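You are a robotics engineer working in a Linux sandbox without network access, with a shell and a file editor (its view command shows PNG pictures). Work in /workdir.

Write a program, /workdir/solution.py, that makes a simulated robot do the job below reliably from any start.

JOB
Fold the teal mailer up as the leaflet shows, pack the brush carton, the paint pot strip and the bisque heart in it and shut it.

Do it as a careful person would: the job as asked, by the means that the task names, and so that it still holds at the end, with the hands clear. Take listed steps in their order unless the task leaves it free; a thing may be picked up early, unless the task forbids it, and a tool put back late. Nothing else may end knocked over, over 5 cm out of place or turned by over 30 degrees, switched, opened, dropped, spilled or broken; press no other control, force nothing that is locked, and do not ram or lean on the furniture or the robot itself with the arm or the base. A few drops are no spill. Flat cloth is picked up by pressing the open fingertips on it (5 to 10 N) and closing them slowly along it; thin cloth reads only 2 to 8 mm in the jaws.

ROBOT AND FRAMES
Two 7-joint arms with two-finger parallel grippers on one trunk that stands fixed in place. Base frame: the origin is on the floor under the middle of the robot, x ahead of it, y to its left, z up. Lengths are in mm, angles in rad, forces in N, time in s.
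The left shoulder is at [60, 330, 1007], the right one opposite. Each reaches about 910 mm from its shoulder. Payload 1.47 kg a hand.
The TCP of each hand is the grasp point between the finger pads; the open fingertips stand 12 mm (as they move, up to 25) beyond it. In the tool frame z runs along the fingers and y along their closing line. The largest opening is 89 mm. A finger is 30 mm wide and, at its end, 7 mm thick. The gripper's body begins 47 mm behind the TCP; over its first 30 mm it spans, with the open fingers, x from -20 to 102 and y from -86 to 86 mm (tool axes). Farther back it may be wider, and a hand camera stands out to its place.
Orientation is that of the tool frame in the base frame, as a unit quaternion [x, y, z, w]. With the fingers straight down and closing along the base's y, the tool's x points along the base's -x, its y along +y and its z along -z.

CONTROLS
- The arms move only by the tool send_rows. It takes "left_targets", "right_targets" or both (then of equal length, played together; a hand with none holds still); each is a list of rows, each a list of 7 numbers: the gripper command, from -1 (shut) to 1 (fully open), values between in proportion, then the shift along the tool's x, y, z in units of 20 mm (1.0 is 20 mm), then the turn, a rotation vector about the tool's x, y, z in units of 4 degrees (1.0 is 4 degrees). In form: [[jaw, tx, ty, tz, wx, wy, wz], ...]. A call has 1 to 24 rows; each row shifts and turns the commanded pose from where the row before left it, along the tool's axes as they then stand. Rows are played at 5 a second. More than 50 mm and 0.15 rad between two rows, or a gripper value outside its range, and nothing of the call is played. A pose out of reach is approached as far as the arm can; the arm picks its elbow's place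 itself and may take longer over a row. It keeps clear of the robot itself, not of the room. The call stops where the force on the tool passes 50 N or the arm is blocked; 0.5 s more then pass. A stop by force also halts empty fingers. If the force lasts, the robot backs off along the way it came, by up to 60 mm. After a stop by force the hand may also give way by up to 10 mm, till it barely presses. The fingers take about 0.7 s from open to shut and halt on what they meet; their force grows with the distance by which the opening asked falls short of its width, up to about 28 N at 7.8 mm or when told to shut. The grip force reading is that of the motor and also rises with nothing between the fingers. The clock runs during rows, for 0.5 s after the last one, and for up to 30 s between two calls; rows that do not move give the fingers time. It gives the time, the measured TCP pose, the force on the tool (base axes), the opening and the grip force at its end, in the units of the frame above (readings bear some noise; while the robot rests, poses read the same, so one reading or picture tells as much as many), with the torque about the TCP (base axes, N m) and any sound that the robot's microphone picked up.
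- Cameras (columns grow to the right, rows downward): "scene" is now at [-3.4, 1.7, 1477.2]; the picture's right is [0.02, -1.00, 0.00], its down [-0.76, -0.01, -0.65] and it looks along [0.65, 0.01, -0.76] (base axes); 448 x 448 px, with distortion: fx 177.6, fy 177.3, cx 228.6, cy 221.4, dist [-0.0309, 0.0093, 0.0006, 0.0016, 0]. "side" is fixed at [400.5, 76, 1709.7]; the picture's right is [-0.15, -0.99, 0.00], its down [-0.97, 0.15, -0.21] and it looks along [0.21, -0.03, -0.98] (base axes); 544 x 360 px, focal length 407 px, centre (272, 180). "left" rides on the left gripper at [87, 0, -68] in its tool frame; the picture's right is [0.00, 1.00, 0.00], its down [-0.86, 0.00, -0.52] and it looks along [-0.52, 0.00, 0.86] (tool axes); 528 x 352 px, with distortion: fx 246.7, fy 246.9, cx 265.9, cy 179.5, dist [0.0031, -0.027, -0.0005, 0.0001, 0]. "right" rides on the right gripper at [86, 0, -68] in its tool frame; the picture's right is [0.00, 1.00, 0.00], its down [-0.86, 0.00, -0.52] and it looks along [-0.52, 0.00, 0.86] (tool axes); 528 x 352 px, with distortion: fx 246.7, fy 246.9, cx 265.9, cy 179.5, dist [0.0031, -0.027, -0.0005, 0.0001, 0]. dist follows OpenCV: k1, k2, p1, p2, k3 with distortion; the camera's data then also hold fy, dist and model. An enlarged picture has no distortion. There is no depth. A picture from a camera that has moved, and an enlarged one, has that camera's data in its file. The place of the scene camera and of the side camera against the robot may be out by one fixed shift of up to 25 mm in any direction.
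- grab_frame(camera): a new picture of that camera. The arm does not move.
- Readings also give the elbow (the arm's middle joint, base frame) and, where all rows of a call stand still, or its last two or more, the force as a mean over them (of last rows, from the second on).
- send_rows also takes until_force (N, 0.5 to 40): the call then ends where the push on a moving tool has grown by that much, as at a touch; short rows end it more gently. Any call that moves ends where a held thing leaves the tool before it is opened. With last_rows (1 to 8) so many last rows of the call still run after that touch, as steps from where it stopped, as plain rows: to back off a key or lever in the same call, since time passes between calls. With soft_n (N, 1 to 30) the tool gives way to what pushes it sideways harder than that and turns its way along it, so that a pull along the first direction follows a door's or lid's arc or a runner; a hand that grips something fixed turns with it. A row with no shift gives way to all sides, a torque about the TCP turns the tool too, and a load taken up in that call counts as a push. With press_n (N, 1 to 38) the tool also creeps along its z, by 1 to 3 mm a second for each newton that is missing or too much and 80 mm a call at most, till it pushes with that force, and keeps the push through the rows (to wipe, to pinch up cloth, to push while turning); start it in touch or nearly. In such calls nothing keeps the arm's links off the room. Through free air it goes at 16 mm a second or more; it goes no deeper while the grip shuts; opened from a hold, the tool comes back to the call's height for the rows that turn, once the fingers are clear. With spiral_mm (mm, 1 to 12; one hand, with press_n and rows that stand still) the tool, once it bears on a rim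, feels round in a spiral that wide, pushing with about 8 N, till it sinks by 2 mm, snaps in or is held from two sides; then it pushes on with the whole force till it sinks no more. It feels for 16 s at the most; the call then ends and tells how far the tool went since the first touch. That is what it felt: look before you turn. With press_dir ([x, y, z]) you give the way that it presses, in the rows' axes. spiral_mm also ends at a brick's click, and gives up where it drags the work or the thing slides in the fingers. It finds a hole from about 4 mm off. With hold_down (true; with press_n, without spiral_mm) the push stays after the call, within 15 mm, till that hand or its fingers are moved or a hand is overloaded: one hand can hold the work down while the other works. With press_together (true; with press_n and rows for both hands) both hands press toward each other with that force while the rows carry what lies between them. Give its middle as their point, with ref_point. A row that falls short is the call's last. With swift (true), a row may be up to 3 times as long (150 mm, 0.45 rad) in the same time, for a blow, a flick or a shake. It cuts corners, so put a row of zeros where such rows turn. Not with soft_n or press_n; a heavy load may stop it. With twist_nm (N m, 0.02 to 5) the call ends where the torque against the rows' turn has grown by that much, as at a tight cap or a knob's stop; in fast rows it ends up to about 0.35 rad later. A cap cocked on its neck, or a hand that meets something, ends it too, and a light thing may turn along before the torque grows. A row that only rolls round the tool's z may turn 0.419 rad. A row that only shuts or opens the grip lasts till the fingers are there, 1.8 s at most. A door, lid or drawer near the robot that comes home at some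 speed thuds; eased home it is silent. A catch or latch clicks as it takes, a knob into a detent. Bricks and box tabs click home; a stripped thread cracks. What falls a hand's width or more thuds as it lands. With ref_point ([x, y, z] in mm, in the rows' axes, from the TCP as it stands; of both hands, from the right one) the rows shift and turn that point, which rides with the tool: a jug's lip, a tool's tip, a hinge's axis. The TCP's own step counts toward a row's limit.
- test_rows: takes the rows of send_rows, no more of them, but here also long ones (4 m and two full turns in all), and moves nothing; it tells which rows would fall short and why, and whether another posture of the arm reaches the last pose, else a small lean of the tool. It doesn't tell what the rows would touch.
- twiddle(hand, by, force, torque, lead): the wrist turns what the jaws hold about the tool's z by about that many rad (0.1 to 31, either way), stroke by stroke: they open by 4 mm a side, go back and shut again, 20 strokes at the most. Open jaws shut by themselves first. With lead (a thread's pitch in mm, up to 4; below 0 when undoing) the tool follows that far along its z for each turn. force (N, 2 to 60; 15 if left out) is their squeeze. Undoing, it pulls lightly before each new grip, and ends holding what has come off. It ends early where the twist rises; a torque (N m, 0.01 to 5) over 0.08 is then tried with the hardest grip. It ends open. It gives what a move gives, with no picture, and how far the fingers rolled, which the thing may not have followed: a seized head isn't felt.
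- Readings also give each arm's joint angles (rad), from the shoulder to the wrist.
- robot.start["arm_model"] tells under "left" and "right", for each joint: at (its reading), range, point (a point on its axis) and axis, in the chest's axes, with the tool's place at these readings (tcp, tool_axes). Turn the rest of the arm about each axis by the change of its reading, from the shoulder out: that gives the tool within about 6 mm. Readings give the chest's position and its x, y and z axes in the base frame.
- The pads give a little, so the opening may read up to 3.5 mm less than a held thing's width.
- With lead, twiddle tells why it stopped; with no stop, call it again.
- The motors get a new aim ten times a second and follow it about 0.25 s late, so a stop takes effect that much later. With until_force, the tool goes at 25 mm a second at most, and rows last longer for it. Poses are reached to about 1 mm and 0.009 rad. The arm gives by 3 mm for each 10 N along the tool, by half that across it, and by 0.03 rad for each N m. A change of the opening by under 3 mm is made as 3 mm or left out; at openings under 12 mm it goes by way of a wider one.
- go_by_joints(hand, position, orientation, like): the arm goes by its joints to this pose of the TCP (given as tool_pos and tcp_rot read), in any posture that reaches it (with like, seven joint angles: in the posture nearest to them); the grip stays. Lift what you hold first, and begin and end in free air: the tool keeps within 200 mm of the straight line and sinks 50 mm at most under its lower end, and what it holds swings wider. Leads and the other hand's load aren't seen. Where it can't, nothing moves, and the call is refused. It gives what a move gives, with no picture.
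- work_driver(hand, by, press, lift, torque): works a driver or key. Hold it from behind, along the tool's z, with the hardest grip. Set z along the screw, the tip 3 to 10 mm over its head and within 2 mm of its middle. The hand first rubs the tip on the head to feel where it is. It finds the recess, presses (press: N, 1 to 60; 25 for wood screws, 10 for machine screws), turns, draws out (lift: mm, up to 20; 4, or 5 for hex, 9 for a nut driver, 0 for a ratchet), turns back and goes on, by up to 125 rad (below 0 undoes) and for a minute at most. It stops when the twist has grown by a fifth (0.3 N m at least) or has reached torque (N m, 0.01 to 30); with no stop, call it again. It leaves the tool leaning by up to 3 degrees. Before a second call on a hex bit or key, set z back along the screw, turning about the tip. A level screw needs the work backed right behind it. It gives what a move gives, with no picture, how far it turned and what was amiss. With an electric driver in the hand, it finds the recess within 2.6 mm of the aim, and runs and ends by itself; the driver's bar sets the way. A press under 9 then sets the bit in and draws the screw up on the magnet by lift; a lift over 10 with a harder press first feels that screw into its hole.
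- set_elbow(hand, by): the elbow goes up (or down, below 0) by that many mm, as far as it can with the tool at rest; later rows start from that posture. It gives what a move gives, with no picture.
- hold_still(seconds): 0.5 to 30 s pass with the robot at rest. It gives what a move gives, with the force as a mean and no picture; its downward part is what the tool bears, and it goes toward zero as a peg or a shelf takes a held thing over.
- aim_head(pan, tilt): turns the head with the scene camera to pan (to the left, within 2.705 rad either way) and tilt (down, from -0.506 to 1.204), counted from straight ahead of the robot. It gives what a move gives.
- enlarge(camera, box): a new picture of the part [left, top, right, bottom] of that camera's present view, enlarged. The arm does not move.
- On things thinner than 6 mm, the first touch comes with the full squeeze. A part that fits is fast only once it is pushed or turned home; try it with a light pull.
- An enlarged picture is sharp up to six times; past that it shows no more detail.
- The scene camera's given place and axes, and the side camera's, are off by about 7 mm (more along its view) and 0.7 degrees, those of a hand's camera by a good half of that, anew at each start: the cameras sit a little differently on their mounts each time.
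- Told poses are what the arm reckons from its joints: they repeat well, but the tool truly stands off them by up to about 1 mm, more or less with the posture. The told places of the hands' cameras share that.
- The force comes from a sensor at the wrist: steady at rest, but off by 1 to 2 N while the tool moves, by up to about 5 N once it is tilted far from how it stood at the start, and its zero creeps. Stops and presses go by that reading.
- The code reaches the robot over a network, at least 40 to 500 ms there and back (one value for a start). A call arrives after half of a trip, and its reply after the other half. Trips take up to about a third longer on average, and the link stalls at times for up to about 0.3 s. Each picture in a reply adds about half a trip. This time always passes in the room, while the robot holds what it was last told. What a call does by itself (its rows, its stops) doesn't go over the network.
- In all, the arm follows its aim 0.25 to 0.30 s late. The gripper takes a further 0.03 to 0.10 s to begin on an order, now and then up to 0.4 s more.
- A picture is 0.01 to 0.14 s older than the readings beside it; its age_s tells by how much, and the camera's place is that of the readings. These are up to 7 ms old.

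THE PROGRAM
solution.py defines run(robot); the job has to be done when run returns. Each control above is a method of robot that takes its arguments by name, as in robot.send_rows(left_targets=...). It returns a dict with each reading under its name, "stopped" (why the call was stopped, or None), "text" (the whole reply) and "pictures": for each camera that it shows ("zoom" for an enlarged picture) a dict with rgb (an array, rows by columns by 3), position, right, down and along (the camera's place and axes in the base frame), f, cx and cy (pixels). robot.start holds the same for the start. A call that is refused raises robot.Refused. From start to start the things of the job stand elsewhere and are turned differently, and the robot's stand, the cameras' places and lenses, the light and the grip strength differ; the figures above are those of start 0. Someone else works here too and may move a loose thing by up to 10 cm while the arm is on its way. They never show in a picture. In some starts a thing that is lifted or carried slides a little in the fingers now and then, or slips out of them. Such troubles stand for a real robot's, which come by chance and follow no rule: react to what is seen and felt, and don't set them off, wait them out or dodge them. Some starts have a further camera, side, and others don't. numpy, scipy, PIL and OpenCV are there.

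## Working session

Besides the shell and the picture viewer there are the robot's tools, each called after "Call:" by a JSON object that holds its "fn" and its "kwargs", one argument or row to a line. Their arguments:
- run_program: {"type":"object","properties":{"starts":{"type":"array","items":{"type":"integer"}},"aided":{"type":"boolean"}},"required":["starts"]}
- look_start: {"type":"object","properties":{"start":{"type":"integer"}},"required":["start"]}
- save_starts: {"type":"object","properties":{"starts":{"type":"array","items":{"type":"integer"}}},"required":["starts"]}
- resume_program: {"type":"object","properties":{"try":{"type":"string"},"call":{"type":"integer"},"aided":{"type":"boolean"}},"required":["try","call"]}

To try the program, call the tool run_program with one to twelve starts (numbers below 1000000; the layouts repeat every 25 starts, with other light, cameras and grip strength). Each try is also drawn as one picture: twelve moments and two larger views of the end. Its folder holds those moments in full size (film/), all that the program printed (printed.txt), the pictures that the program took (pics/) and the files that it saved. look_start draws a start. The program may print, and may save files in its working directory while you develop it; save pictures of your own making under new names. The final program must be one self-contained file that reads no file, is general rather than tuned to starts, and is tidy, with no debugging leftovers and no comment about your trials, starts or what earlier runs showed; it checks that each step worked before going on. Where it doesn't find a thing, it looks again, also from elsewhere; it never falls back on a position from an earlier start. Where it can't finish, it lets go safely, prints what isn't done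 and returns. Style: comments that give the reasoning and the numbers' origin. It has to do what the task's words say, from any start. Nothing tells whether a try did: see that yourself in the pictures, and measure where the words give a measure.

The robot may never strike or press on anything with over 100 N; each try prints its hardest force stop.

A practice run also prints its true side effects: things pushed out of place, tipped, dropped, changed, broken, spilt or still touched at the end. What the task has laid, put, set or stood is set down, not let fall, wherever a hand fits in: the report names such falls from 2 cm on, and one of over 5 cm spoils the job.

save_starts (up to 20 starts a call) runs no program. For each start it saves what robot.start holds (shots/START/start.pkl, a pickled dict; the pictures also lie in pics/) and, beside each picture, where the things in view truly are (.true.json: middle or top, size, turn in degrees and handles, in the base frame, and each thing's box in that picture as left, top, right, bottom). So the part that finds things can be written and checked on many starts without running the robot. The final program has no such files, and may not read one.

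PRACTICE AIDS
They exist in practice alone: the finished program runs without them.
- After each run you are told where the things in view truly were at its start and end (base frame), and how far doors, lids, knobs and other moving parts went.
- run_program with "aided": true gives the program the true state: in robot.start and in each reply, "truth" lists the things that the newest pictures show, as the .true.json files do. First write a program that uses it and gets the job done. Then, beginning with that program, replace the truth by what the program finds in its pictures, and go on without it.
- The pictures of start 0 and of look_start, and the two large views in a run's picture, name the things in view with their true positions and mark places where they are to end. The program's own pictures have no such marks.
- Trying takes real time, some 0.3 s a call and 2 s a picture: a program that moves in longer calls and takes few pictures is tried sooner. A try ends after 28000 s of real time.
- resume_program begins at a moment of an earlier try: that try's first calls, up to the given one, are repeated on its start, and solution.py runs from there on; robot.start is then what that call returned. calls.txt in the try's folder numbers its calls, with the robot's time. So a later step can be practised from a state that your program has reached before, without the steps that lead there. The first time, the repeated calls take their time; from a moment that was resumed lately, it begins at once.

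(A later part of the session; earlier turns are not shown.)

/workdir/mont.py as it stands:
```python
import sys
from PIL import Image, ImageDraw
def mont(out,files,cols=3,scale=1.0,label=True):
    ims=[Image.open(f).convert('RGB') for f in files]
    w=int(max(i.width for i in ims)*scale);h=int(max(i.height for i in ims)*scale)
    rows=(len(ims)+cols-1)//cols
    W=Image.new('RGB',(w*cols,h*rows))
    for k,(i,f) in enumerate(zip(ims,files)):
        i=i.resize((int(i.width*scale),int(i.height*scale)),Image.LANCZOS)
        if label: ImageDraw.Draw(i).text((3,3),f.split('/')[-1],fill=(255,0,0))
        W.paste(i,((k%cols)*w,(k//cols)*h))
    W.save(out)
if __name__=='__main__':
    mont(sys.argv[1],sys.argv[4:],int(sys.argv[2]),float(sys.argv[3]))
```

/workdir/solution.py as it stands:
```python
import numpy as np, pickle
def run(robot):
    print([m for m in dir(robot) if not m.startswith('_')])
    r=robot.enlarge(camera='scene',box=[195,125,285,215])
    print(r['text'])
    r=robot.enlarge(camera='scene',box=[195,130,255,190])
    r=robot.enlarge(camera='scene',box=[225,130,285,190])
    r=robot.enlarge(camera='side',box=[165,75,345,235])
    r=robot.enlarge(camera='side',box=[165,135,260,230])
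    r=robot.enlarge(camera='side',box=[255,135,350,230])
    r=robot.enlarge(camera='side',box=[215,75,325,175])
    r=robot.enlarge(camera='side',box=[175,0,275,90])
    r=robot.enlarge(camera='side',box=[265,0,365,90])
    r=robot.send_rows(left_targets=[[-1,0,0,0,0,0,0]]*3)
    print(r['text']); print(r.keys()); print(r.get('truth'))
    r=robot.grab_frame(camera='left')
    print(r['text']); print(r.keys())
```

View /workdir/v/a.png

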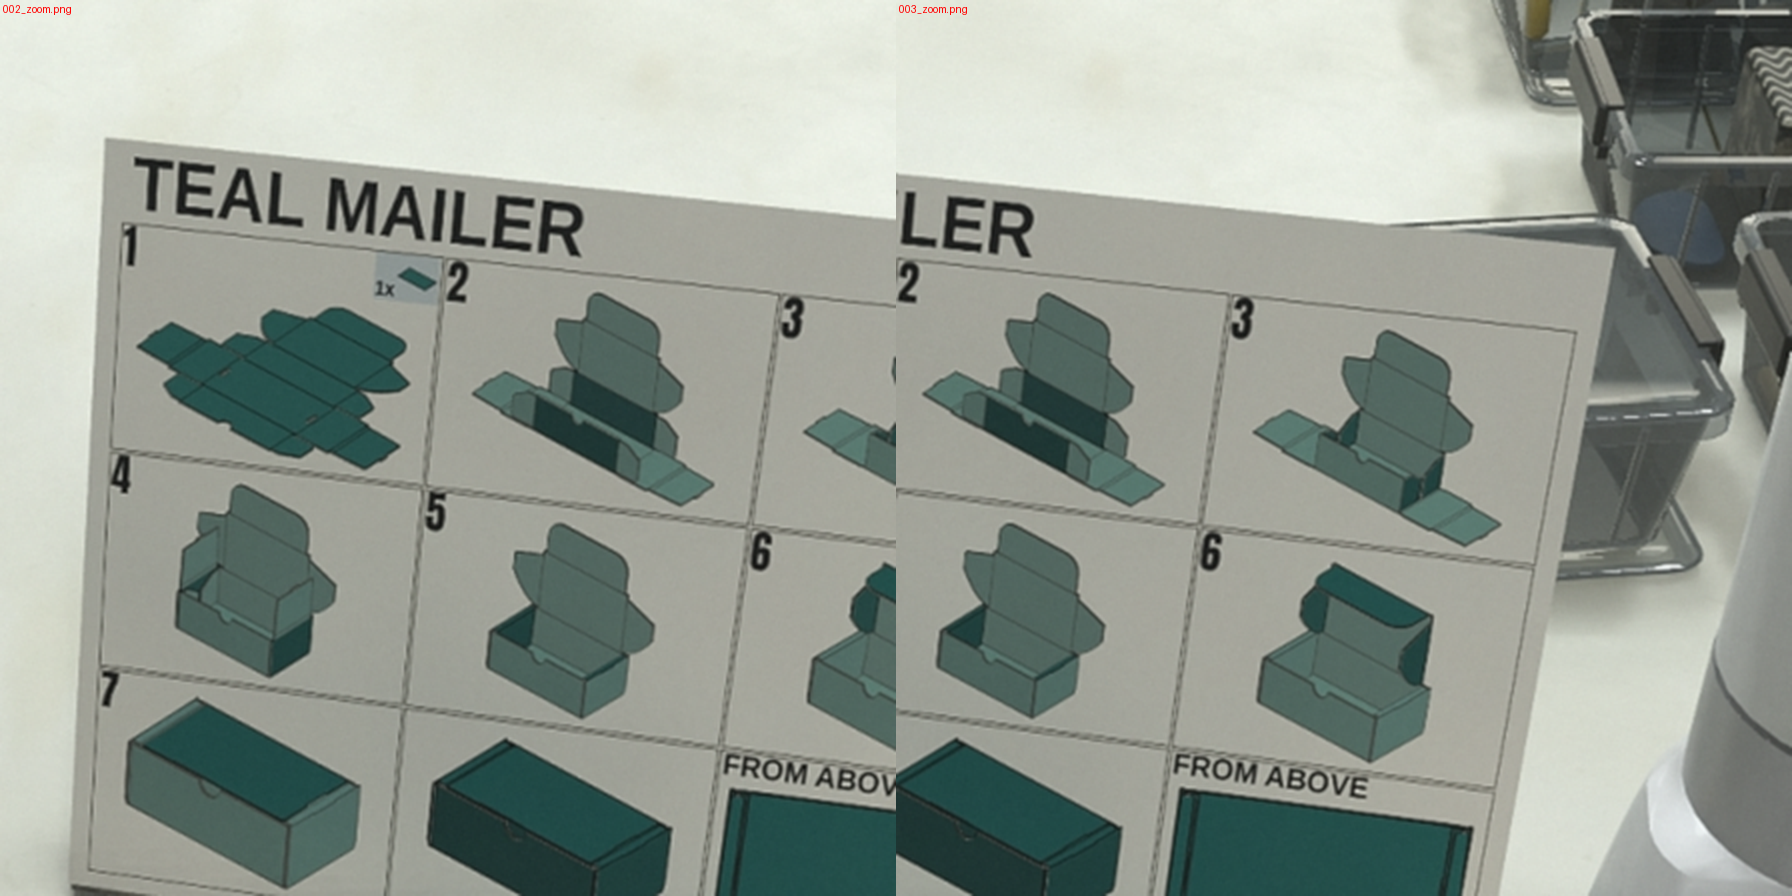

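View /workdir/v/b.png

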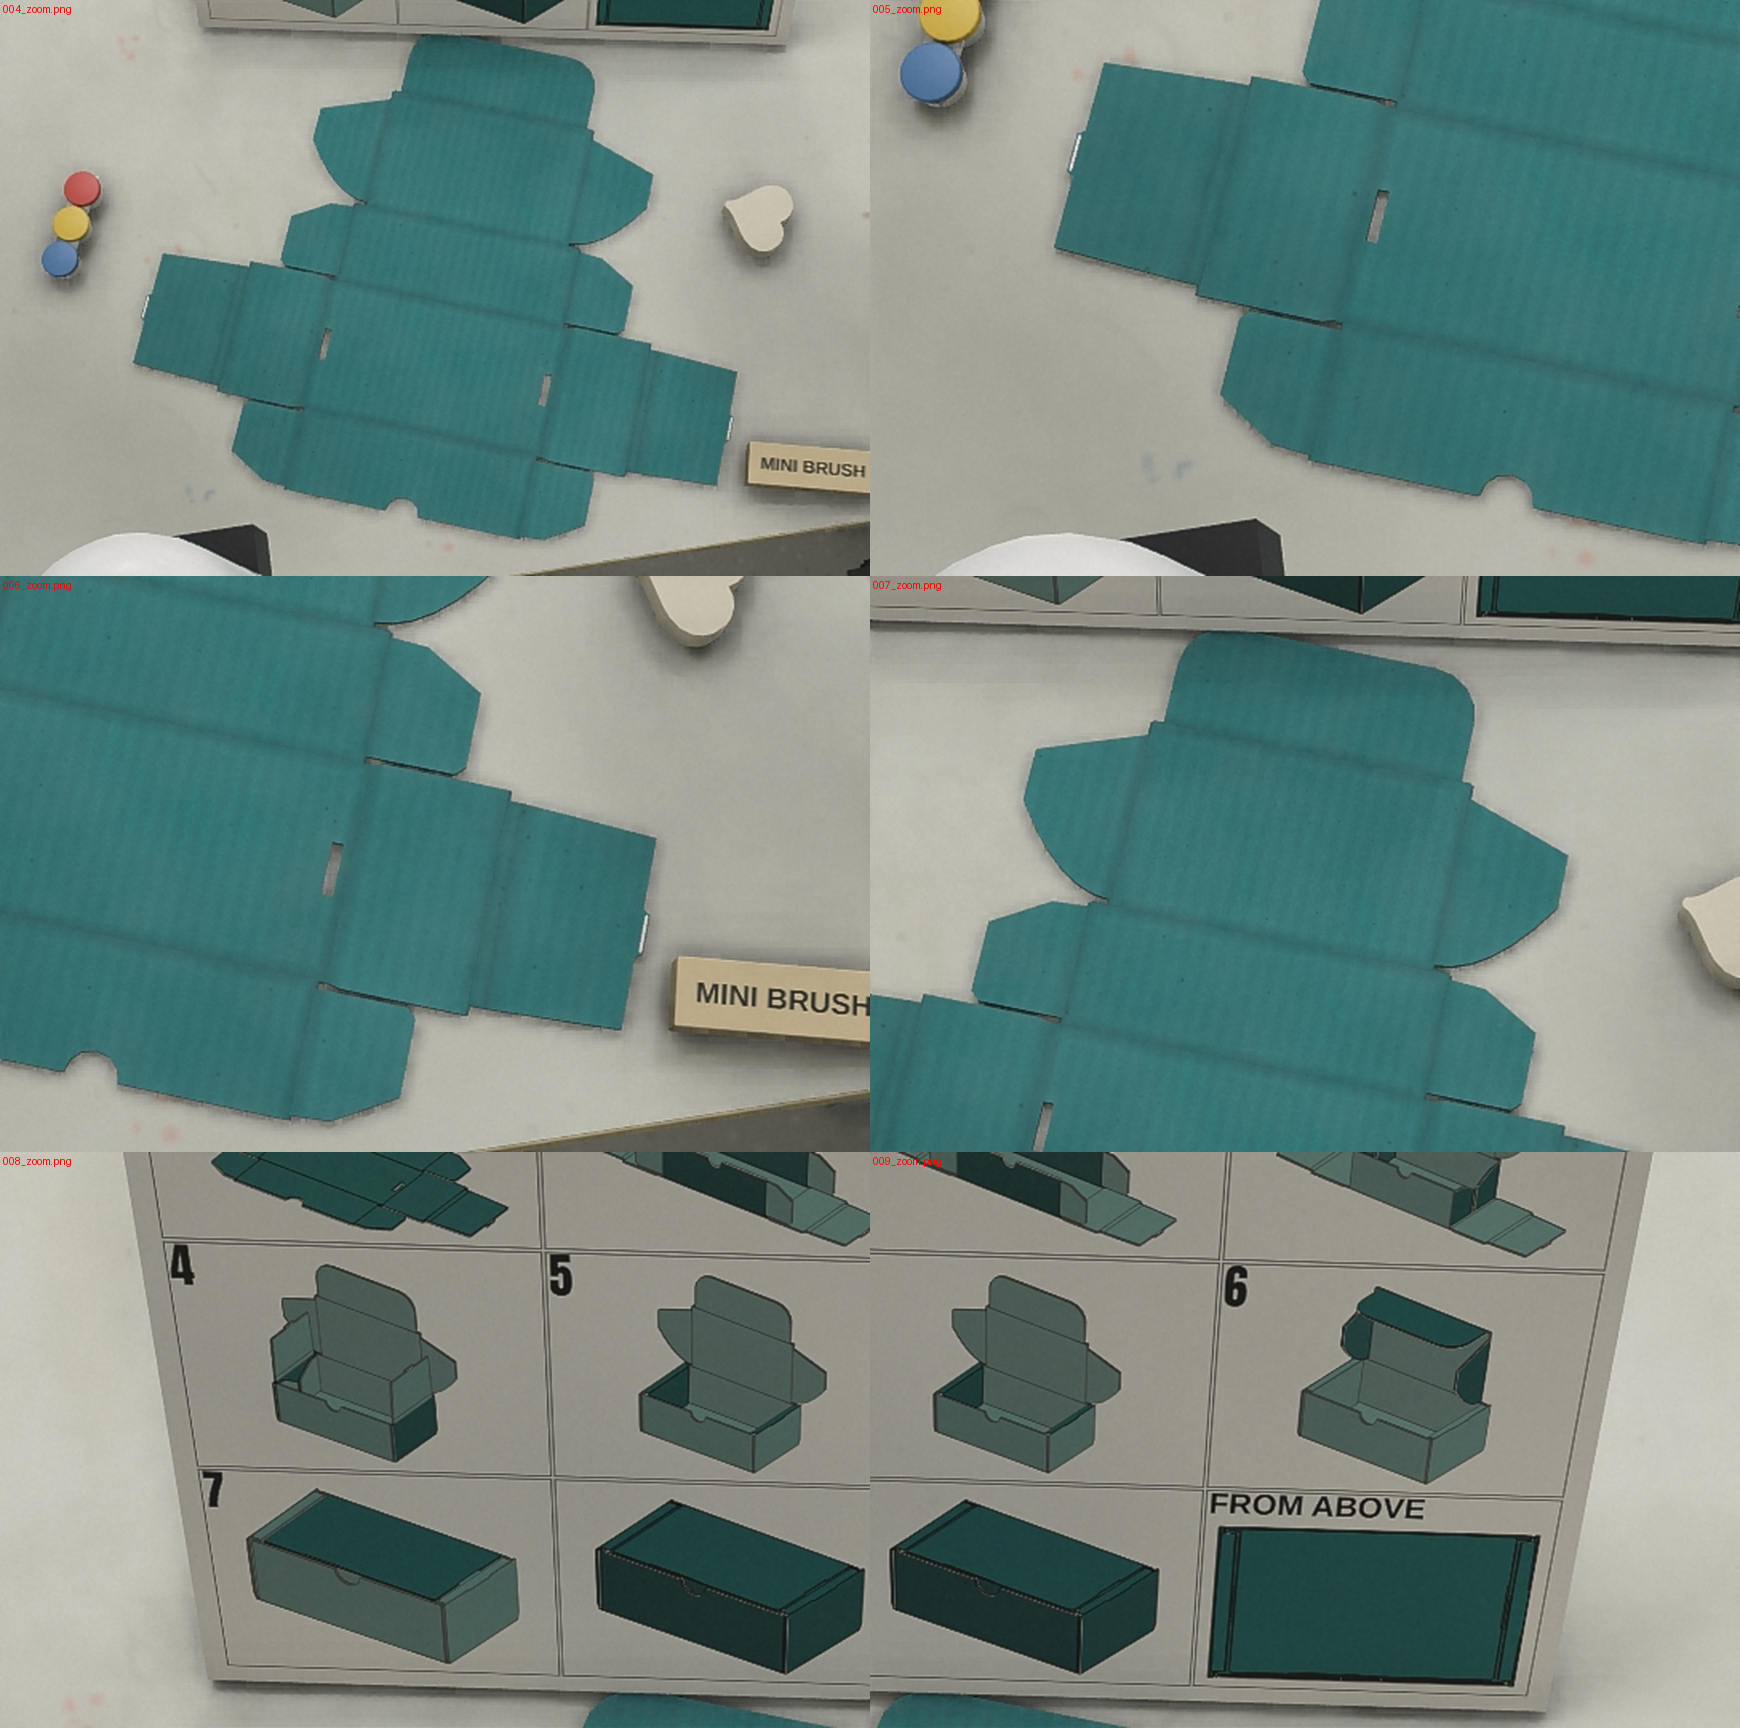

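View /workdir/runs/003_start0/film.png

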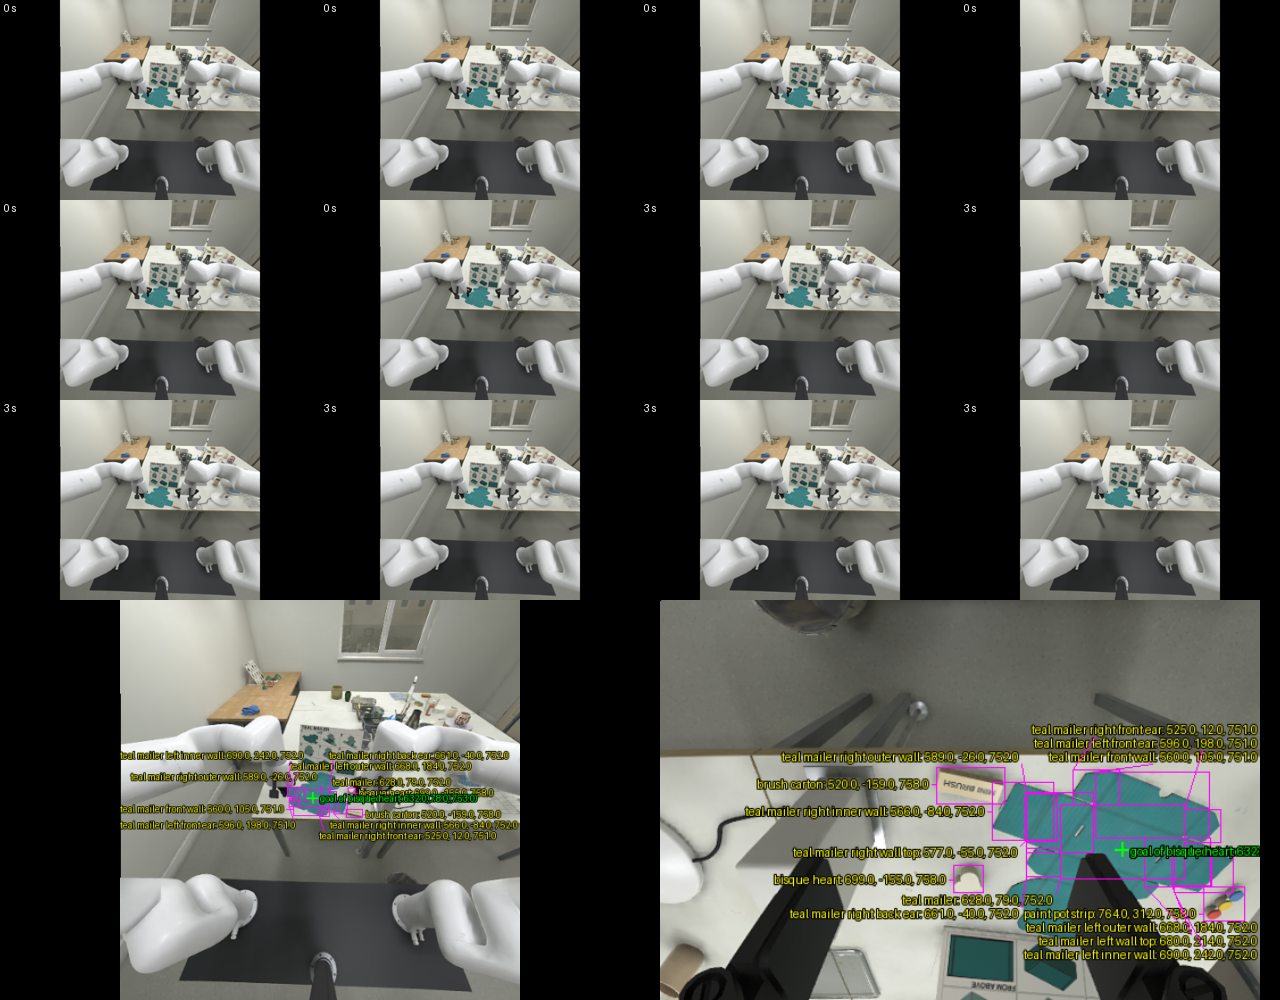

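```bash
cd /workdir; python3 - <<'E'
import json,glob,numpy as np,collections
acc=collections.defaultdict(list)
for s in range(25):
    th={}
    for f in glob.glob(f'shots/{s}/pics/*.true.json'):
        for t in json.load(open(f))['things']: th[t['name']]=t
    m=th['teal mailer']; c=np.array(m['centre']); 
    a=th['teal mailer left inner wall' if 'teal mailer left inner wall' in th else 'teal mailer right inner wall']
    d=np.array(a['handles'][0])-c
    yaw=np.radians(m['yaw']+90)
    R=np.array([[np.cos(yaw),-np.sin(yaw),0],[np.sin(yaw),np.cos(yaw),0],[0,0,1]])
    c[2]=750
    for n,t in th.items():
        if n.startswith('teal mailer '):
            n=n[12:]
            for k in ('centre','pivot','top'):
                if k in t: acc[n,k].append(R.T@(np.array(t[k])-c))
            if 'handles' in t: acc[n,'handle'].append(R.T@(np.array(t['handles'][0])-c))
            if 'axis' in t: acc[n,'axis'].append(R.T@np.array(t['axis']))
names=sorted({k[0] for k in acc})
for n in names:
    print(n, '; '.join(f"{k} {np.round(np.mean(acc[n,k],0),1)}" for k in('centre','pivot','handle','axis','top') if (n,k) in acc),len(acc.get((n,'centre'),[])))
E
cat > lib0.py <<'E'
import numpy as np, pickle
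from scipy.spatial.transform import Rotation as Rot, Slerp
def unit(v): v=np.asarray(v,float); return v/np.linalg.norm(v)
def frame(z,x):
    z=unit(z); x=np.asarray(x,float); x=unit(x-z*(x@z)); return np.column_stack([x,np.cross(z,x),z])
class Arms:
    def __init__(s,robot):
        s.r=robot; s.last=robot.start; s.pose={}; s.jaw={}
        for h in('left','right'):
            s.sync(h); s.jaw[h]=float(np.clip(s.last[h+'_grip_width']/44.4-1,-1,1))
    def sync(s,h):
        s.pose[h]=(np.array(s.last[h+'_tool_pos'],float),Rot.from_quat(s.last[h+'_tcp_rot']).as_matrix())
    def rows(s,h,way,step,turn):
        p,R=s.pose[h]; out=[]
        for q,Q,j in way:
            q=np.array(p if q is None else q,float); Q=R if Q is None else Q
            w=Rot.from_matrix(R.T@Q).as_rotvec()
            n=max(1,int(np.ceil(max(np.linalg.norm(q-p)/step,np.linalg.norm(w)/turn))))
            if j is not None: s.jaw[h]=j
            for k in range(n):
                Rk=R@Rot.from_rotvec(w*k/n).as_matrix()
                out.append([s.jaw[h],*(Rk.T@(q-p)/n/20),*(np.degrees(w)/n/4)])
            p,R=q,Q
        s.pose[h]=(p,R)
        return [[float(v) for v in r] for r in out]
    def go(s,h,p=None,R=None,jaw=None,step=40,turn=0.13,**kw):
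        return s.path(h,[(p,R,jaw)],step,turn,**kw)
    def path(s,h,way,step=40,turn=0.13,**kw):
        rows=s.rows(h,way,step,turn)
        for i in range(0,len(rows),24):
            s.last=s.r.send_rows(**{h+'_targets':rows[i:i+24]},**kw)
            if s.last['stopped']:
                print('stopped',s.last['stopped']); s.sync(h); break
        return s.last
E
cat lib0.py > solution.py; cat >> solution.py <<'E'
def run(robot):
    A=Arms(robot)
    A.go('right',[480,-60,1020],frame([0,0,-1],[-1,0,0]))
    # left camera looks horizontally at the right gripper
    Rl=frame([0,-np.cos(0.54),0+np.sin(0.54)*-1],[0,0,-1])
    Rl=frame([0,-0.86,-0.52],[-1,0,0])
    print(robot.test_rows(left_targets=[[1,0,0,0,0,0,0]])['text'])
    robot.aim_head(pan=0,tilt=0.75)
    def shots():
        z=robot.grab_frame(camera='scene')['pictures']['scene']
        d=np.array(A.pose['right'][0])+[0,0,50]-z['position']
        u=z['cx']+z['f']*(d@z['right'])/(d@z['along']); v=z['cy']+z['f']*(d@z['down'])/(d@z['along'])
        robot.enlarge(camera='scene',box=[int(u-40),int(v-40),int(u+40),int(v+40)])
    A.go('left',[430,300,1030])
    c=np.array([-3.4,1.7,1477.2]); p=np.array([450,0,1150.]); v=unit(p-c)
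    z=unit([0,1,0]); 
    R=frame(z,-v)
    r=A.go('right',p,R); print(r['text'])
    for j in (1,0,-1):
        A.go('right',jaw=j); shots(); print(A.last['right_grip_width'])
    R=frame(z,np.cross(v,z))
    r=A.go('right',p,R); print(r['text'])
    shots()
    A.go('right',jaw=1); shots()
E
```

```text
back wall centre [74.1 -0.4  1. ]; pivot [45.5 -0.1  1. ]; axis [-0. -1.  0.] 7
front wall centre [-73.6   0.    1. ]; pivot [-45.5   0.1   1. ]; axis [0. 1. 0.] 25
inside top [3.9 0.1 3. ] 0
left back ear centre [72.6 99.4  1. ]; pivot [75.  79.9  1. ]; handle [ 68.9 113.5   1. ]; axis [ 1. -0.  0.] 13
left front ear centre [-72.3  99.5   1. ]; pivot [-74.6  80.1   1. ]; handle [-68.7 113.4   1. ]; axis [ 1. -0.  0.] 24
left inner wall centre [  0.  174.7   1. ]; pivot [-1.000e-01  1.472e+02  1.000e+00]; handle [ -0.  195.3   1. ]; axis [1. 0. 0.] 21
left lid wing centre [146.1  92.4   1. ]; pivot [144.9  72.1   1. ]; handle [154.6 111.7   1. ]; axis [1. 0. 0.] 5
left outer wall centre [1.00e-01 1.12e+02 1.00e+00]; pivot [ 0.  83.2  1. ]; axis [ 1. -0.  0.] 23
left wall top centre [ -0.  143.9   1. ]; pivot [  0.  140.4   1. ]; axis [1. 0. 0.] 22
lid centre [146.7  -0.4   1. ]; pivot [102.9  -0.2   1. ]; axis [-0. -1.  0.] 5
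right back ear centre [ 72.7 -99.4   1.1]; pivot [ 74.8 -79.8   1.1]; handle [  68.9 -113.3    1.1]; axis [-1. -0.  0.] 13
right front ear centre [-72.4 -99.3   1. ]; pivot [-74.7 -79.9   1. ]; handle [ -68.7 -113.4    1. ]; axis [-1.  0.  0.] 25
right inner wall centre [   0.2 -174.8    1. ]; pivot [   0. -147.    1.]; handle [ 1.000e-01 -1.952e+02  1.000e+00]; axis [-1.  0.  0.] 21
right lid wing centre [145.9 -92.3   1. ]; pivot [144.6 -72.1   1. ]; handle [ 154.6 -112.2    1. ]; axis [-1.  0.  0.] 4
right outer wall centre [   0. -112.    1.]; pivot [  0.1 -83.2   1. ]; axis [-1.  0.  0.] 23
right wall top centre [ 1.000e-01 -1.438e+02  1.000e+00]; pivot [ 1.000e-01 -1.402e+02  1.000e+00]; axis [-1.  0.  0.] 20
tuck flap centre [215.4   0.6   1. ]; pivot [190.3   0.4   1. ]; handle [231.9   0.4   1. ]; axis [ 0. -1.  0.] 1
```

Call:
{"fn": "run_program", "kwargs": {
  "starts": [12]
}}

```text
start 12: the program ran to its end; ended at 18 s after 20 calls; force stops 0; side effects: none; picture: runs/004_start12/film.png
truly, at the start (base frame, mm): teal mailer middle [577.0, 56.0, 751.0], turned -93.0 degrees; brush carton middle [738.0, -177.0, 758.0], turned 134.0 degrees; teal mailer inside top [581.0, 56.0, 753.0], turned -93.0 degrees; paint pot strip middle [717.0, 236.0, 758.0], turned -71.0 degrees; bisque heart middle [645.0, -281.0, 758.0], turned 4.0 degrees; teal mailer left front ear middle [511.0, 159.0, 751.0], turned to -0.0 degrees (shut 90.0, open 0.0); teal mailer front wall middle [504.0, 60.0, 751.0], turned to 0.0 degrees (shut 90.0, open 0.0); teal mailer right front ear middle [499.0, -39.0, 751.0], turned to -0.0 degrees (shut 90.0, open 0.0); teal mailer right inner wall middle [568.0, -119.0, 751.0], turned to -0.0 degrees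 (shut 90.0, open 0.0); teal mailer left outer wall middle [584.0, 168.0, 751.0], turned to -0.0 degrees (shut 90.0, open 0.0); teal mailer left wall top middle [585.0, 200.0, 751.0], turned to -0.0 degrees (shut 90.0, open 0.0); teal mailer right wall top middle [569.0, -88.0, 751.0], turned to -0.0 degrees (shut 90.0, open 0.0); teal mailer left inner wall middle [587.0, 231.0, 751.0], turned to -0.0 degrees (shut 90.0, open 0.0); teal mailer right outer wall middle [571.0, -56.0, 751.0], turned to -0.0 degrees (shut 90.0, open 0.0); drying fan plug middle [515.0, -422.0, 865.0], turned 0.0 degrees; teal mailer left back ear middle [655.0, 151.0, 751.0], turned to 0.0 degrees (shut 90.0, open 0.0)
truly, at the end (base frame, mm): teal mailer middle [577.0, 56.0, 751.0], turned -93.0 degrees; brush carton middle [738.0, -177.0, 758.0], turned 134.0 degrees; teal mailer inside top [581.0, 56.0, 753.0], turned -93.0 degrees; paint pot strip middle [717.0, 236.0, 758.0], turned -71.0 degrees; bisque heart middle [645.0, -281.0, 758.0], turned 4.0 degrees; teal mailer left front ear middle [511.0, 159.0, 751.0], turned to -0.0 degrees (shut 90.0, open 0.0); teal mailer left inner wall middle [587.0, 231.0, 751.0], turned to -0.0 degrees (shut 90.0, open 0.0); teal mailer left wall top middle [585.0, 200.0, 751.0], turned to -0.0 degrees (shut 90.0, open 0.0); teal mailer left outer wall middle [584.0, 168.0, 751.0], turned to -0.0 degrees (shut 90.0, open 0.0); teal mailer front wall middle [504.0, 60.0, 751.0], turned to 0.0 degrees (shut 90.0, open 0.0); teal mailer left back ear middle [655.0, 151.0, 751.0], turned to 0.0 degrees (shut 90.0, open 0.0); teal mailer right front ear middle [499.0, -39.0, 751.0], turned to -0.0 degrees (shut 90.0, open 0.0); teal mailer right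 outer wall middle [571.0, -56.0, 751.0], turned to -0.0 degrees (shut 90.0, open 0.0); teal mailer right wall top middle [569.0, -88.0, 751.0], turned to -0.0 degrees (shut 90.0, open 0.0); teal mailer right inner wall middle [568.0, -119.0, 751.0], turned to -0.0 degrees (shut 90.0, open 0.0); teal mailer back wall middle [651.0, 52.0, 751.0], turned to -0.0 degrees (shut 90.0, open 0.0)
truly, parts that move: teal mailer left front ear turns from 90 (shut) to 0 (open) degrees: -0 at the start, -0 to -0 on the way, -0 at the end; teal mailer front wall turns from 90 (shut) to 0 (open) degrees: 0 at the start, 0 to 0 on the way, 0 at the end; teal mailer right front ear turns from 90 (shut) to 0 (open) degrees: -0 at the start, -0 to -0 on the way, -0 at the end; teal mailer right inner wall turns from 90 (shut) to 0 (open) degrees: -0 at the start, -0 to -0 on the way, -0 at the end; teal mailer left outer wall turns from 90 (shut) to 0 (open) degrees: -0 at the start, -0 to -0 on the way, -0 at the end; teal mailer left wall top turns from 90 (shut) to 0 (open) degrees: -0 at the start, -0 to -0 on the way, -0 at the end; teal mailer right wall top turns from 90 (shut) to 0 (open) degrees: -0 at the start, -0 to -0 on the way, -0 at the end; teal mailer left inner wall turns from 90 (shut) to 0 (open) degrees: -0 at the start, -0 to -0 on the way, -0 at the end
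every row is in reach
time: 7.9
left_tool_pos: [429.7, 300.0, 1029.7]
left_tcp_rot: [0.0, 1.0, 0.0, 0.0]
left_force: [0.2, 0.0, 0.2]
left_wrist_torque: [0.01, 0.01, 0.0]
left_grip_width: 88.8
left_gripper_force: 0.1
left_joint angles: [0.557, -0.401, -0.401, 2.22, -0.159, 1.297, -2.913]
left_elbow: [12.2, 384.1, 1296.1]
right_tool_pos: [449.5, -0.5, 1150.1]
right_tcp_rot: [0.217, 0.672, 0.672, -0.22]
right_force: [0.5, -0.2, -0.3]
right_wrist_torque: [0.04, -0.01, 0.12]
right_grip_width: 88.8
right_gripper_force: 0.0
right_joint angles: [1.7, -0.621, -1.178, 2.292, 1.354, 0.796, -3.056]
right_elbow: [128.1, -477.1, 1256.9]
right joints allow a turn about the tool's z of: [6.109, 0.0]
chest position: [0.1, 0.2, 1006.9]
chest axes: [[1.0, 0.0, 0.0], [0.0, 1.0, 0.0], [0.0, 0.0, 1.0]]
head pan, tilt: [0.002, 0.75]
88.8
44.4
0.0
time: 15.8
left_tool_pos: [429.8, 299.9, 1029.8]
left_tcp_rot: [0.0, 1.0, 0.0, 0.0]
left_force: [0.3, 0.0, 0.1]
left_wrist_torque: [0.02, 0.03, 0.0]
left_grip_width: 88.8
left_gripper_force: 0.0
left_joint angles: [0.557, -0.4, -0.401, 2.22, -0.159, 1.297, -2.913]
left_elbow: [12.2, 384.1, 1296.1]
right_tool_pos: [450.1, 0.2, 1149.8]
right_tcp_rot: [-0.63, -0.322, -0.32, 0.63]
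right_force: [0.2, -0.9, 0.1]
right_wrist_torque: [-0.02, 0.01, 0.07]
right_grip_width: 0.0
right_gripper_force: 22.0
right_joint angles: [1.632, -0.525, -1.154, 2.286, 1.424, 0.885, -1.508]
right_elbow: [116.1, -455.0, 1270.9]
right joints allow a turn about the tool's z of: [4.538, -1.571]
chest position: [0.1, 0.1, 1006.9]
chest axes: [[1.0, 0.0, 0.0], [0.0, 1.0, 0.0], [0.0, 0.0, 1.0]]
head pan, tilt: [0.002, 0.75]
```

```bash
cd /workdir; ls runs/004_start12/pics | grep zoom.png; python3 mont.py v/a.png 3 1.3 runs/004_start12/pics/*zoom.png
```

```text
009_zoom.png
012_zoom.png
015_zoom.png
018_zoom.png
021_zoom.png
```

View /workdir/v/a.png

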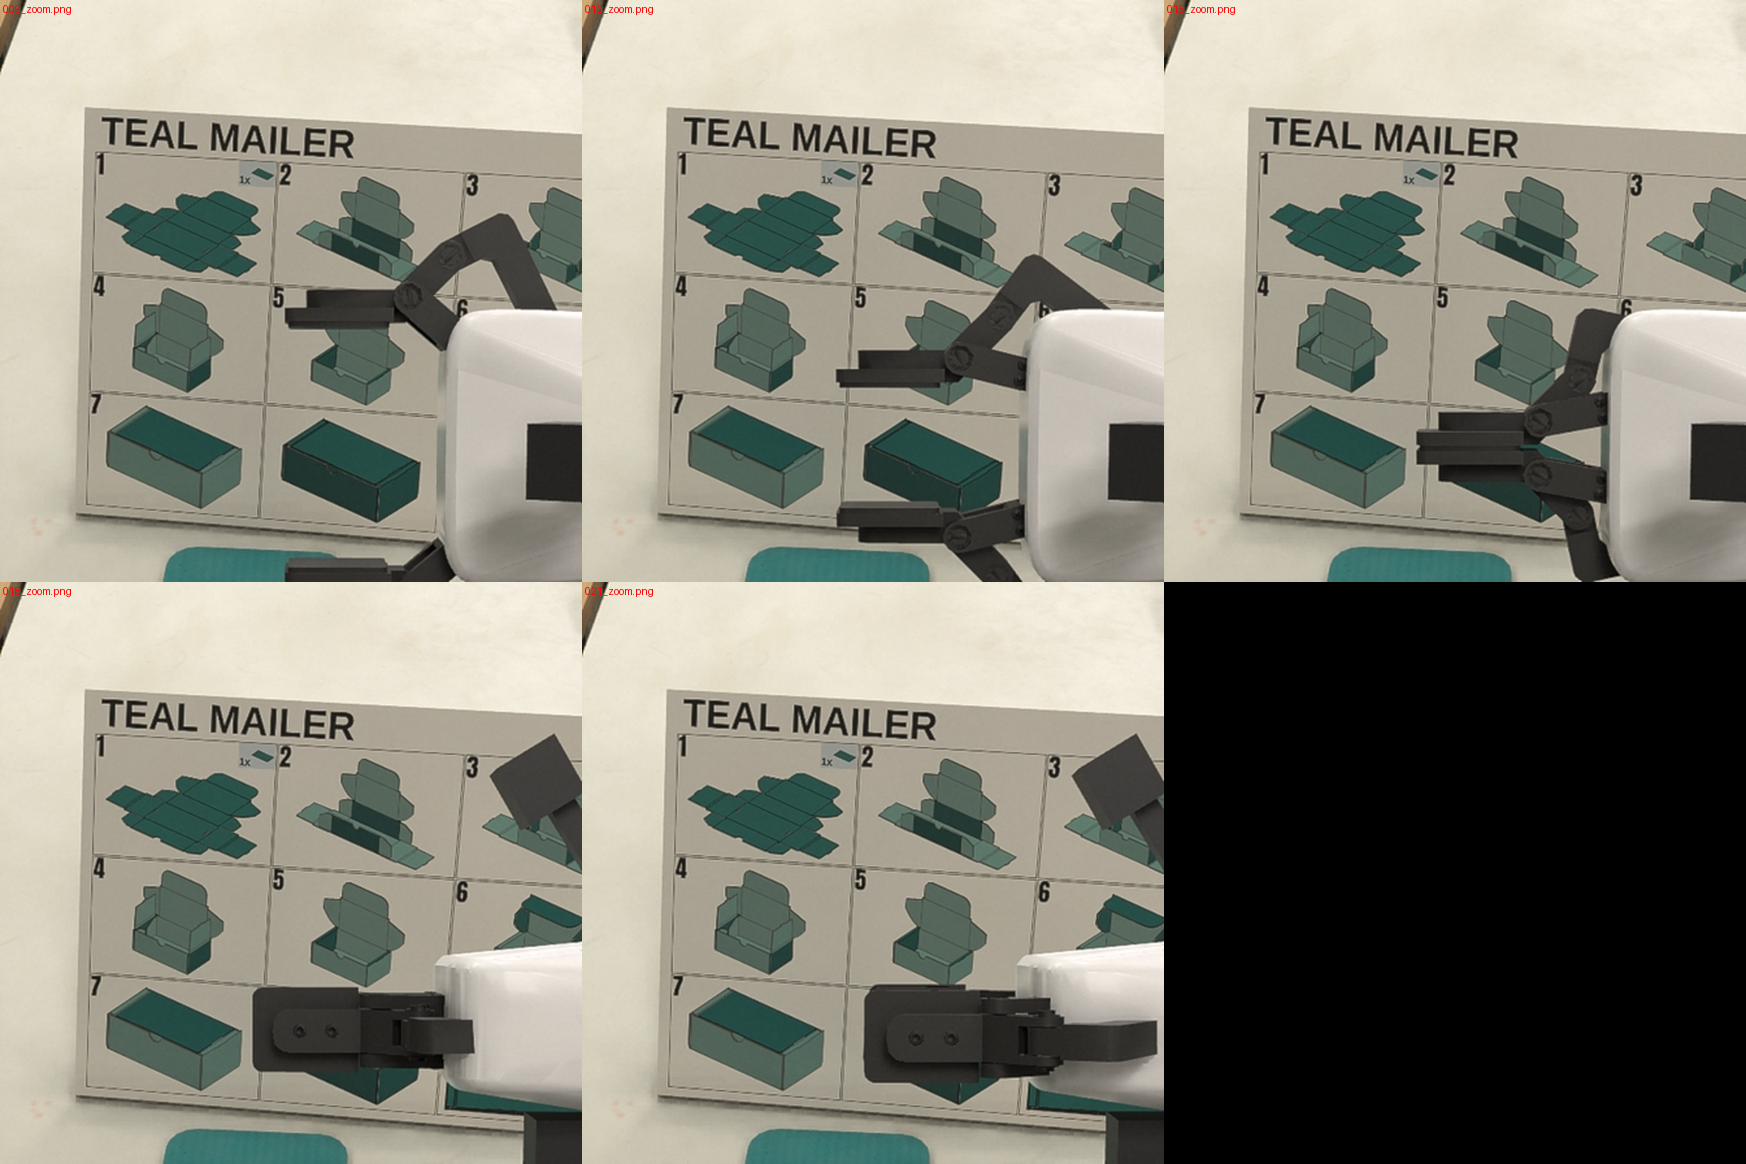

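```bash
cd /workdir; cat >> lib0.py <<'E'
def rz(d): return Rot.from_euler('z',d,degrees=True).as_matrix()
def az(d): return np.array([np.cos(np.radians(d)),np.sin(np.radians(d)),0])
def tool(cam,lean_az=0,lean=0):
    R=frame([0,0,-1],az(cam))
    return Rot.from_rotvec(np.cross([0,0,1],az(lean_az))*np.radians(lean)).as_matrix()@R
SH={'front wall':'F','back wall':'B','lid':'LID','tuck flap':'T','left front ear':'lfe','right front ear':'rfe','left back ear':'lbe','right back ear':'rbe','left outer wall':'lo','right outer wall':'ro','left wall top':'lt','right wall top':'rt','left inner wall':'li','right inner wall':'ri','left lid wing':'lw','right lid wing':'rw'}
def truth(r):
    th={t['name']:t for t in r.get('truth',[])}
    m=th.get('teal mailer')
    s='' if m is None else f"M{m['centre']} {m['yaw']} t{m['tilt']} "
    return s+' '.join(f"{v}={th['teal mailer '+k]['now']:.0f}" for k,v in SH.items() if 'teal mailer '+k in th and abs(th['teal mailer '+k]['now'])>0.4)
class Box:
    def __init__(s,A):
        s.A=A; s.update(A.last)
    def update(s,r):
        th={t['name']:t for t in r['truth']}
        m=th['teal mailer']; s.o=np.array([*m['centre'][:2],750.]); s.R=rz(m['yaw']+90)
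    def tcp(s,p,R,tip=24.5):
        R=s.R@R; return s.o+s.R@np.array(p,float)-R[:,2]*tip,R
    def go(s,h,p,R,jaw=None,tip=24.5,**kw):
        return s.A.go(h,*s.tcp(p,R,tip),jaw,**kw)
    def path(s,h,pts,R=None,tip=24.5,**kw):
        return s.A.path(h,[(*(s.tcp(p,R,tip) if R is not None else s.tcp(*p,tip)),None) for p in pts],**kw)
    def say(s,tag,h,tip=24.5):
        r=s.A.last; R=Rot.from_quat(r[h+'_tcp_rot']).as_matrix()
        p=s.R.T@(np.array(r[h+'_tool_pos'])+R[:,2]*tip-s.o)
        print(tag,h[0],np.round(p,1),'F',np.round(s.R.T@np.array(r.get(h+'_mean force',r[h+'_force'])),2),truth(r),r['stopped'] or '',[l for l in r['text'].split('\n') if 'sound' in l or 'heard' in l or 'click' in l] or '')
    def zoom(s,cam='side',p=(0,0,20),half=150):
        z=s.A.r.start['pictures'][cam] if not hasattr(s,'cams') else s.cams[cam]
        d=s.o+s.R@np.array(p,float)-z['position']; k=z['f']/(d@z['along'])
        u=z['cx']+k*(d@z['right']); v=z['cy']+k*(d@z['down']); w=half*k
        return s.A.r.enlarge(camera=cam,box=[int(u-w),int(v-w),int(u+w),int(v+w)])
E
cat lib0.py > solution.py; cat >> solution.py <<'E'
def run(robot):
    A=Arms(robot); B=Box(A)
    RL=tool(180,70,30); RR=tool(270,180,0)
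    B.go('left',[-10,40,120],RL,-1); B.go('right',[-125,-35,120],RR,-1)
    B.go('left',[-10,40,14],RL); 
    B.go('left',[-10,40,-5],RL,until_force=3,step=2); A.sync('left'); B.say('touch','left')
    A.last=robot.send_rows(left_targets=[[-1,0,0,0,0,0,0]]*5,press_n=12,press_dir=[float(v) for v in (B.R@RL).T@[0,0,-1]],hold_down=True); A.sync('left'); B.say('press','left')
    print(A.last['text'])
    B.go('right',[-125,-35,8],RR)
    B.go('right',[-125,-35,-5],RR,until_force=2,step=1); A.sync('right'); B.say('touch','right')
    A.last=robot.hold_still(seconds=0.5); B.say('still','right')
    p,R=A.pose['right']; z0=p[2]-24.5-750+1.0
    B.go('right',[-116,-35,z0],RR); A.last=robot.hold_still(seconds=0.5); B.say('still','right')
    B.go('right',[-100,-35,z0],RR,until_force=3,step=1); A.sync('right'); B.say('edge','right')
    A.last=robot.hold_still(seconds=0.5); B.say('still','right')
    B.zoom('scene'); 
    p,R=A.pose['right']; x0=(B.R.T@(p-B.o))[0]
    for a in (3,6,10,15,20,30,40,50,60):
        t=np.radians(a)
        B.go('right',[x0+57*(1-np.cos(t))+0.3,-35,z0+57*np.sin(t)],RR,step=2)
        A.last=robot.hold_still(seconds=0.5); B.say(f'a{a}','right')
    B.zoom('scene')
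    B.go('right',[-125,-35,70],RR,step=5); B.say('off','right')
    for k in range(3):
        A.last=robot.hold_still(seconds=4); B.say('still','right')
    B.zoom('scene')
E
```

```text
(no output)
```

Call:
{"fn": "run_program", "kwargs": {
  "starts": [12],
  "aided": true
}}

```text
start 12: the program ran to its end; ended at 66 s after 37 calls; force stops 0; side effects: kit box is still touched; picture: runs/005_start12/film.png
truly, at the start (base frame, mm): teal mailer middle [577.0, 56.0, 751.0], turned -93.0 degrees; brush carton middle [738.0, -177.0, 758.0], turned 134.0 degrees; teal mailer inside top [581.0, 56.0, 753.0], turned -93.0 degrees; paint pot strip middle [717.0, 236.0, 758.0], turned -71.0 degrees; bisque heart middle [645.0, -281.0, 758.0], turned 4.0 degrees; teal mailer left front ear middle [511.0, 159.0, 751.0], turned to -0.0 degrees (shut 90.0, open 0.0); teal mailer front wall middle [504.0, 60.0, 751.0], turned to 0.0 degrees (shut 90.0, open 0.0); teal mailer right front ear middle [499.0, -39.0, 751.0], turned to -0.0 degrees (shut 90.0, open 0.0); teal mailer right inner wall middle [568.0, -119.0, 751.0], turned to -0.0 degrees (shut 90.0, open 0.0); teal mailer left outer wall middle [584.0, 168.0, 751.0], turned to -0.0 degrees (shut 90.0, open 0.0); teal mailer left wall top middle [585.0, 200.0, 751.0], turned to -0.0 degrees (shut 90.0, open 0.0); teal mailer right wall top middle [569.0, -88.0, 751.0], turned to -0.0 degrees (shut 90.0, open 0.0); teal mailer left inner wall middle [587.0, 231.0, 751.0], turned to -0.0 degrees (shut 90.0, open 0.0); teal mailer right outer wall middle [571.0, -56.0, 751.0], turned to -0.0 degrees (shut 90.0, open 0.0); drying fan plug middle [515.0, -422.0, 865.0], turned 0.0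 degrees; teal mailer left back ear middle [655.0, 151.0, 751.0], turned to 0.0 degrees (shut 90.0, open 0.0)
truly, at the end (base frame, mm): teal mailer middle [579.0, 56.0, 751.0], turned -93.0 degrees; brush carton middle [738.0, -177.0, 758.0], turned 134.0 degrees; teal mailer inside top [583.0, 55.0, 753.0], turned -93.0 degrees; paint pot strip middle [717.0, 236.0, 758.0], turned -71.0 degrees; bisque heart middle [645.0, -281.0, 758.0], turned 4.0 degrees; teal mailer left outer wall middle [586.0, 167.0, 751.0], turned to 0.0 degrees (shut 90.0, open 0.0); teal mailer left front ear middle [513.0, 159.0, 752.0], turned to 0.0 degrees (shut 90.0, open 0.0); teal mailer front wall middle [505.0, 60.0, 752.0], turned to 0.0 degrees (shut 90.0, open 0.0); teal mailer left back ear middle [657.0, 150.0, 752.0], turned to 0.0 degrees (shut 90.0, open 0.0); teal mailer left wall top middle [588.0, 199.0, 752.0], turned to -0.0 degrees (shut 90.0, open 0.0); teal mailer back wall middle [653.0, 51.0, 751.0], turned to 0.0 degrees (shut 90.0, open 0.0); teal mailer right front ear middle [501.0, -39.0, 752.0], turned to -0.0 degrees (shut 90.0, open 0.0); teal mailer left inner wall middle [589.0, 230.0, 752.0], turned to -0.0 degrees (shut 90.0, open 0.0); teal mailer left lid wing middle [730.0, 139.0, 751.0], turned to 0.0 degrees (shut 90.0, open 0.0); teal mailer lid middle [725.0, 47.0, 752.0], turned to -0.0 degrees (shut 90.0, open 0.0); teal mailer right outer wall middle [572.0, -56.0, 752.0], turned to 0.0 degrees (shut 90.0, open 0.0)
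truly, parts that move: teal mailer left front ear turns from 90 (shut) to 0 (open) degrees: -0 at the start, -0 to -0 on the way, 0 at the end; teal mailer front wall turns from 90 (shut) to 0 (open) degrees: 0 at the start, 0 to 0 on the way, 0 at the end; teal mailer right front ear turns from 90 (shut) to 0 (open) degrees: -0 at the start, -0 to -0 on the way, -0 at the end; teal mailer right inner wall turns from 90 (shut) to 0 (open) degrees: -0 at the start, -0 to -0 on the way, -0 at the end; teal mailer left outer wall turns from 90 (shut) to 0 (open) degrees: -0 at the start, -0 to -0 on the way, 0 at the end; teal mailer left wall top turns from 90 (shut) to 0 (open) degrees: -0 at the start, -0 to -0 on the way, -0 at the end; teal mailer right wall top turns from 90 (shut) to 0 (open) degrees: -0 at the start, -0 to -0 on the way, -0 at the end; teal mailer left inner wall turns from 90 (shut) to 0 (open) degrees: -0 at the start, -0 to -0 on the way, -0 at the end
ngles: [-0.414, 0.806, 0.764, 1.805, -0.016, 0.801, -2.985]
left_elbow: [292.0, 392.0, 1182.0]
right_tool_pos: [449.3, 17.5, 901.2]
right_tcp_rot: [-0.658, 0.753, 0.0, 0.0]
right_force: [-0.1, -0.1, 0.0]
right_mean force: [-0.03, -0.21, -0.04]
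right_wrist_torque: [0.01, 0.0, 0.0]
right_grip_width: 0.0
right_gripper_force: 19.2
right_joint angles: [2.812, -1.536, -1.241, 1.826, -1.449, 1.88, -3.058]
right_elbow: [353.0, -378.1, 1034.0]
left joints allow a turn about the tool's z of: [0.698, -6.283]
chest position: [-0.2, 0.1, 1006.9]
chest axes: [[1.0, 0.0, 0.0004], [0.0, 1.0, 0.0], [-0.0004, 0.0, 1.0]]
head pan, tilt: [-0.037, 0.841]
touch r [-125.3  -45.     1.6] F [-0.4   0.08 -0.5 ] M[578.0, 56.0, 751.0] -93.0 t0   
still r [-125.2  -44.9    1.3] F [-0.06  0.3  -0.39] M[578.0, 56.0, 751.0] -93.0 t0   
still r [-125.2  -44.9    1.3] F [-0.05  0.36 -0.43] M[578.0, 56.0, 751.0] -93.0 t0   
stopped stopped in row 15 (right hand): the force on the tool changed by as much as was asked; the commanded pose now lies on the row's line, as far along as the tool got
edge r [-117.3  -47.5    1. ] F [ 0.99  0.15 -0.4 ] M[578.0, 56.0, 751.0] -93.0 t0  stopped in row 15 (right hand): the force on the tool changed by as much as was asked; the commanded pose now lies on the row's line, as far along as the tool got 
still r [-119.4  -46.8   -0.3] F [0.26 0.17 1.05] M[579.0, 56.0, 751.0] -93.0 t0   
a3 r [-118.3  -44.4    1.4] F [ 0.05  0.24 -0.41] M[579.0, 56.0, 751.0] -93.0 t0   
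a6 r [-118.6  -44.5    2.2] F [-0.09  0.41 -0.53] M[579.0, 56.0, 751.0] -93.0 t0   
a10 r [-117.9  -44.5    6.2] F [ 0.24  0.25 -0.41] M[579.0, 56.0, 751.0] -93.0 t0   
a15 r [-117.4  -44.5   10.8] F [ 0.11  0.6  -0.27] M[579.0, 56.0, 751.0] -93.0 t0   
a20 r [-116.6  -45.1   14. ] F [-0.02  0.79 -0.29] M[579.0, 56.0, 751.0] -93.0 t0   
a30 r [-112.9  -46.    20. ] F [-0.    0.65 -0.53] M[579.0, 56.0, 751.0] -93.0 t0   
a40 r [-108.4  -47.1   25.9] F [ 0.32  0.19 -0.1 ] M[579.0, 56.0, 751.0] -93.0 t0   
a50 r [-104.2  -48.3   29.5] F [ 0.04  0.65 -0.58] M[579.0, 56.0, 751.0] -93.0 t0   
a60 r [-97.6 -54.3  31.3] F [ 0.24  0.61 -0.16] M[579.0, 56.0, 751.0] -93.0 t0   
off r [-132.5  -48.7   49.1] F [0.68 0.44 0.1 ] M[579.0, 56.0, 751.0] -93.0 t0   
still r [-132.4  -48.7   48.8] F [0.53 0.4  0.08] M[579.0, 56.0, 751.0] -93.0 t0   
still r [-132.4  -48.7   48.8] F [0.52 0.38 0.11] M[579.0, 56.0, 751.0] -93.0 t0   
still r [-132.4  -48.7   48.8] F [0.48 0.37 0.11] M[579.0, 56.0, 751.0] -93.0 t0
```

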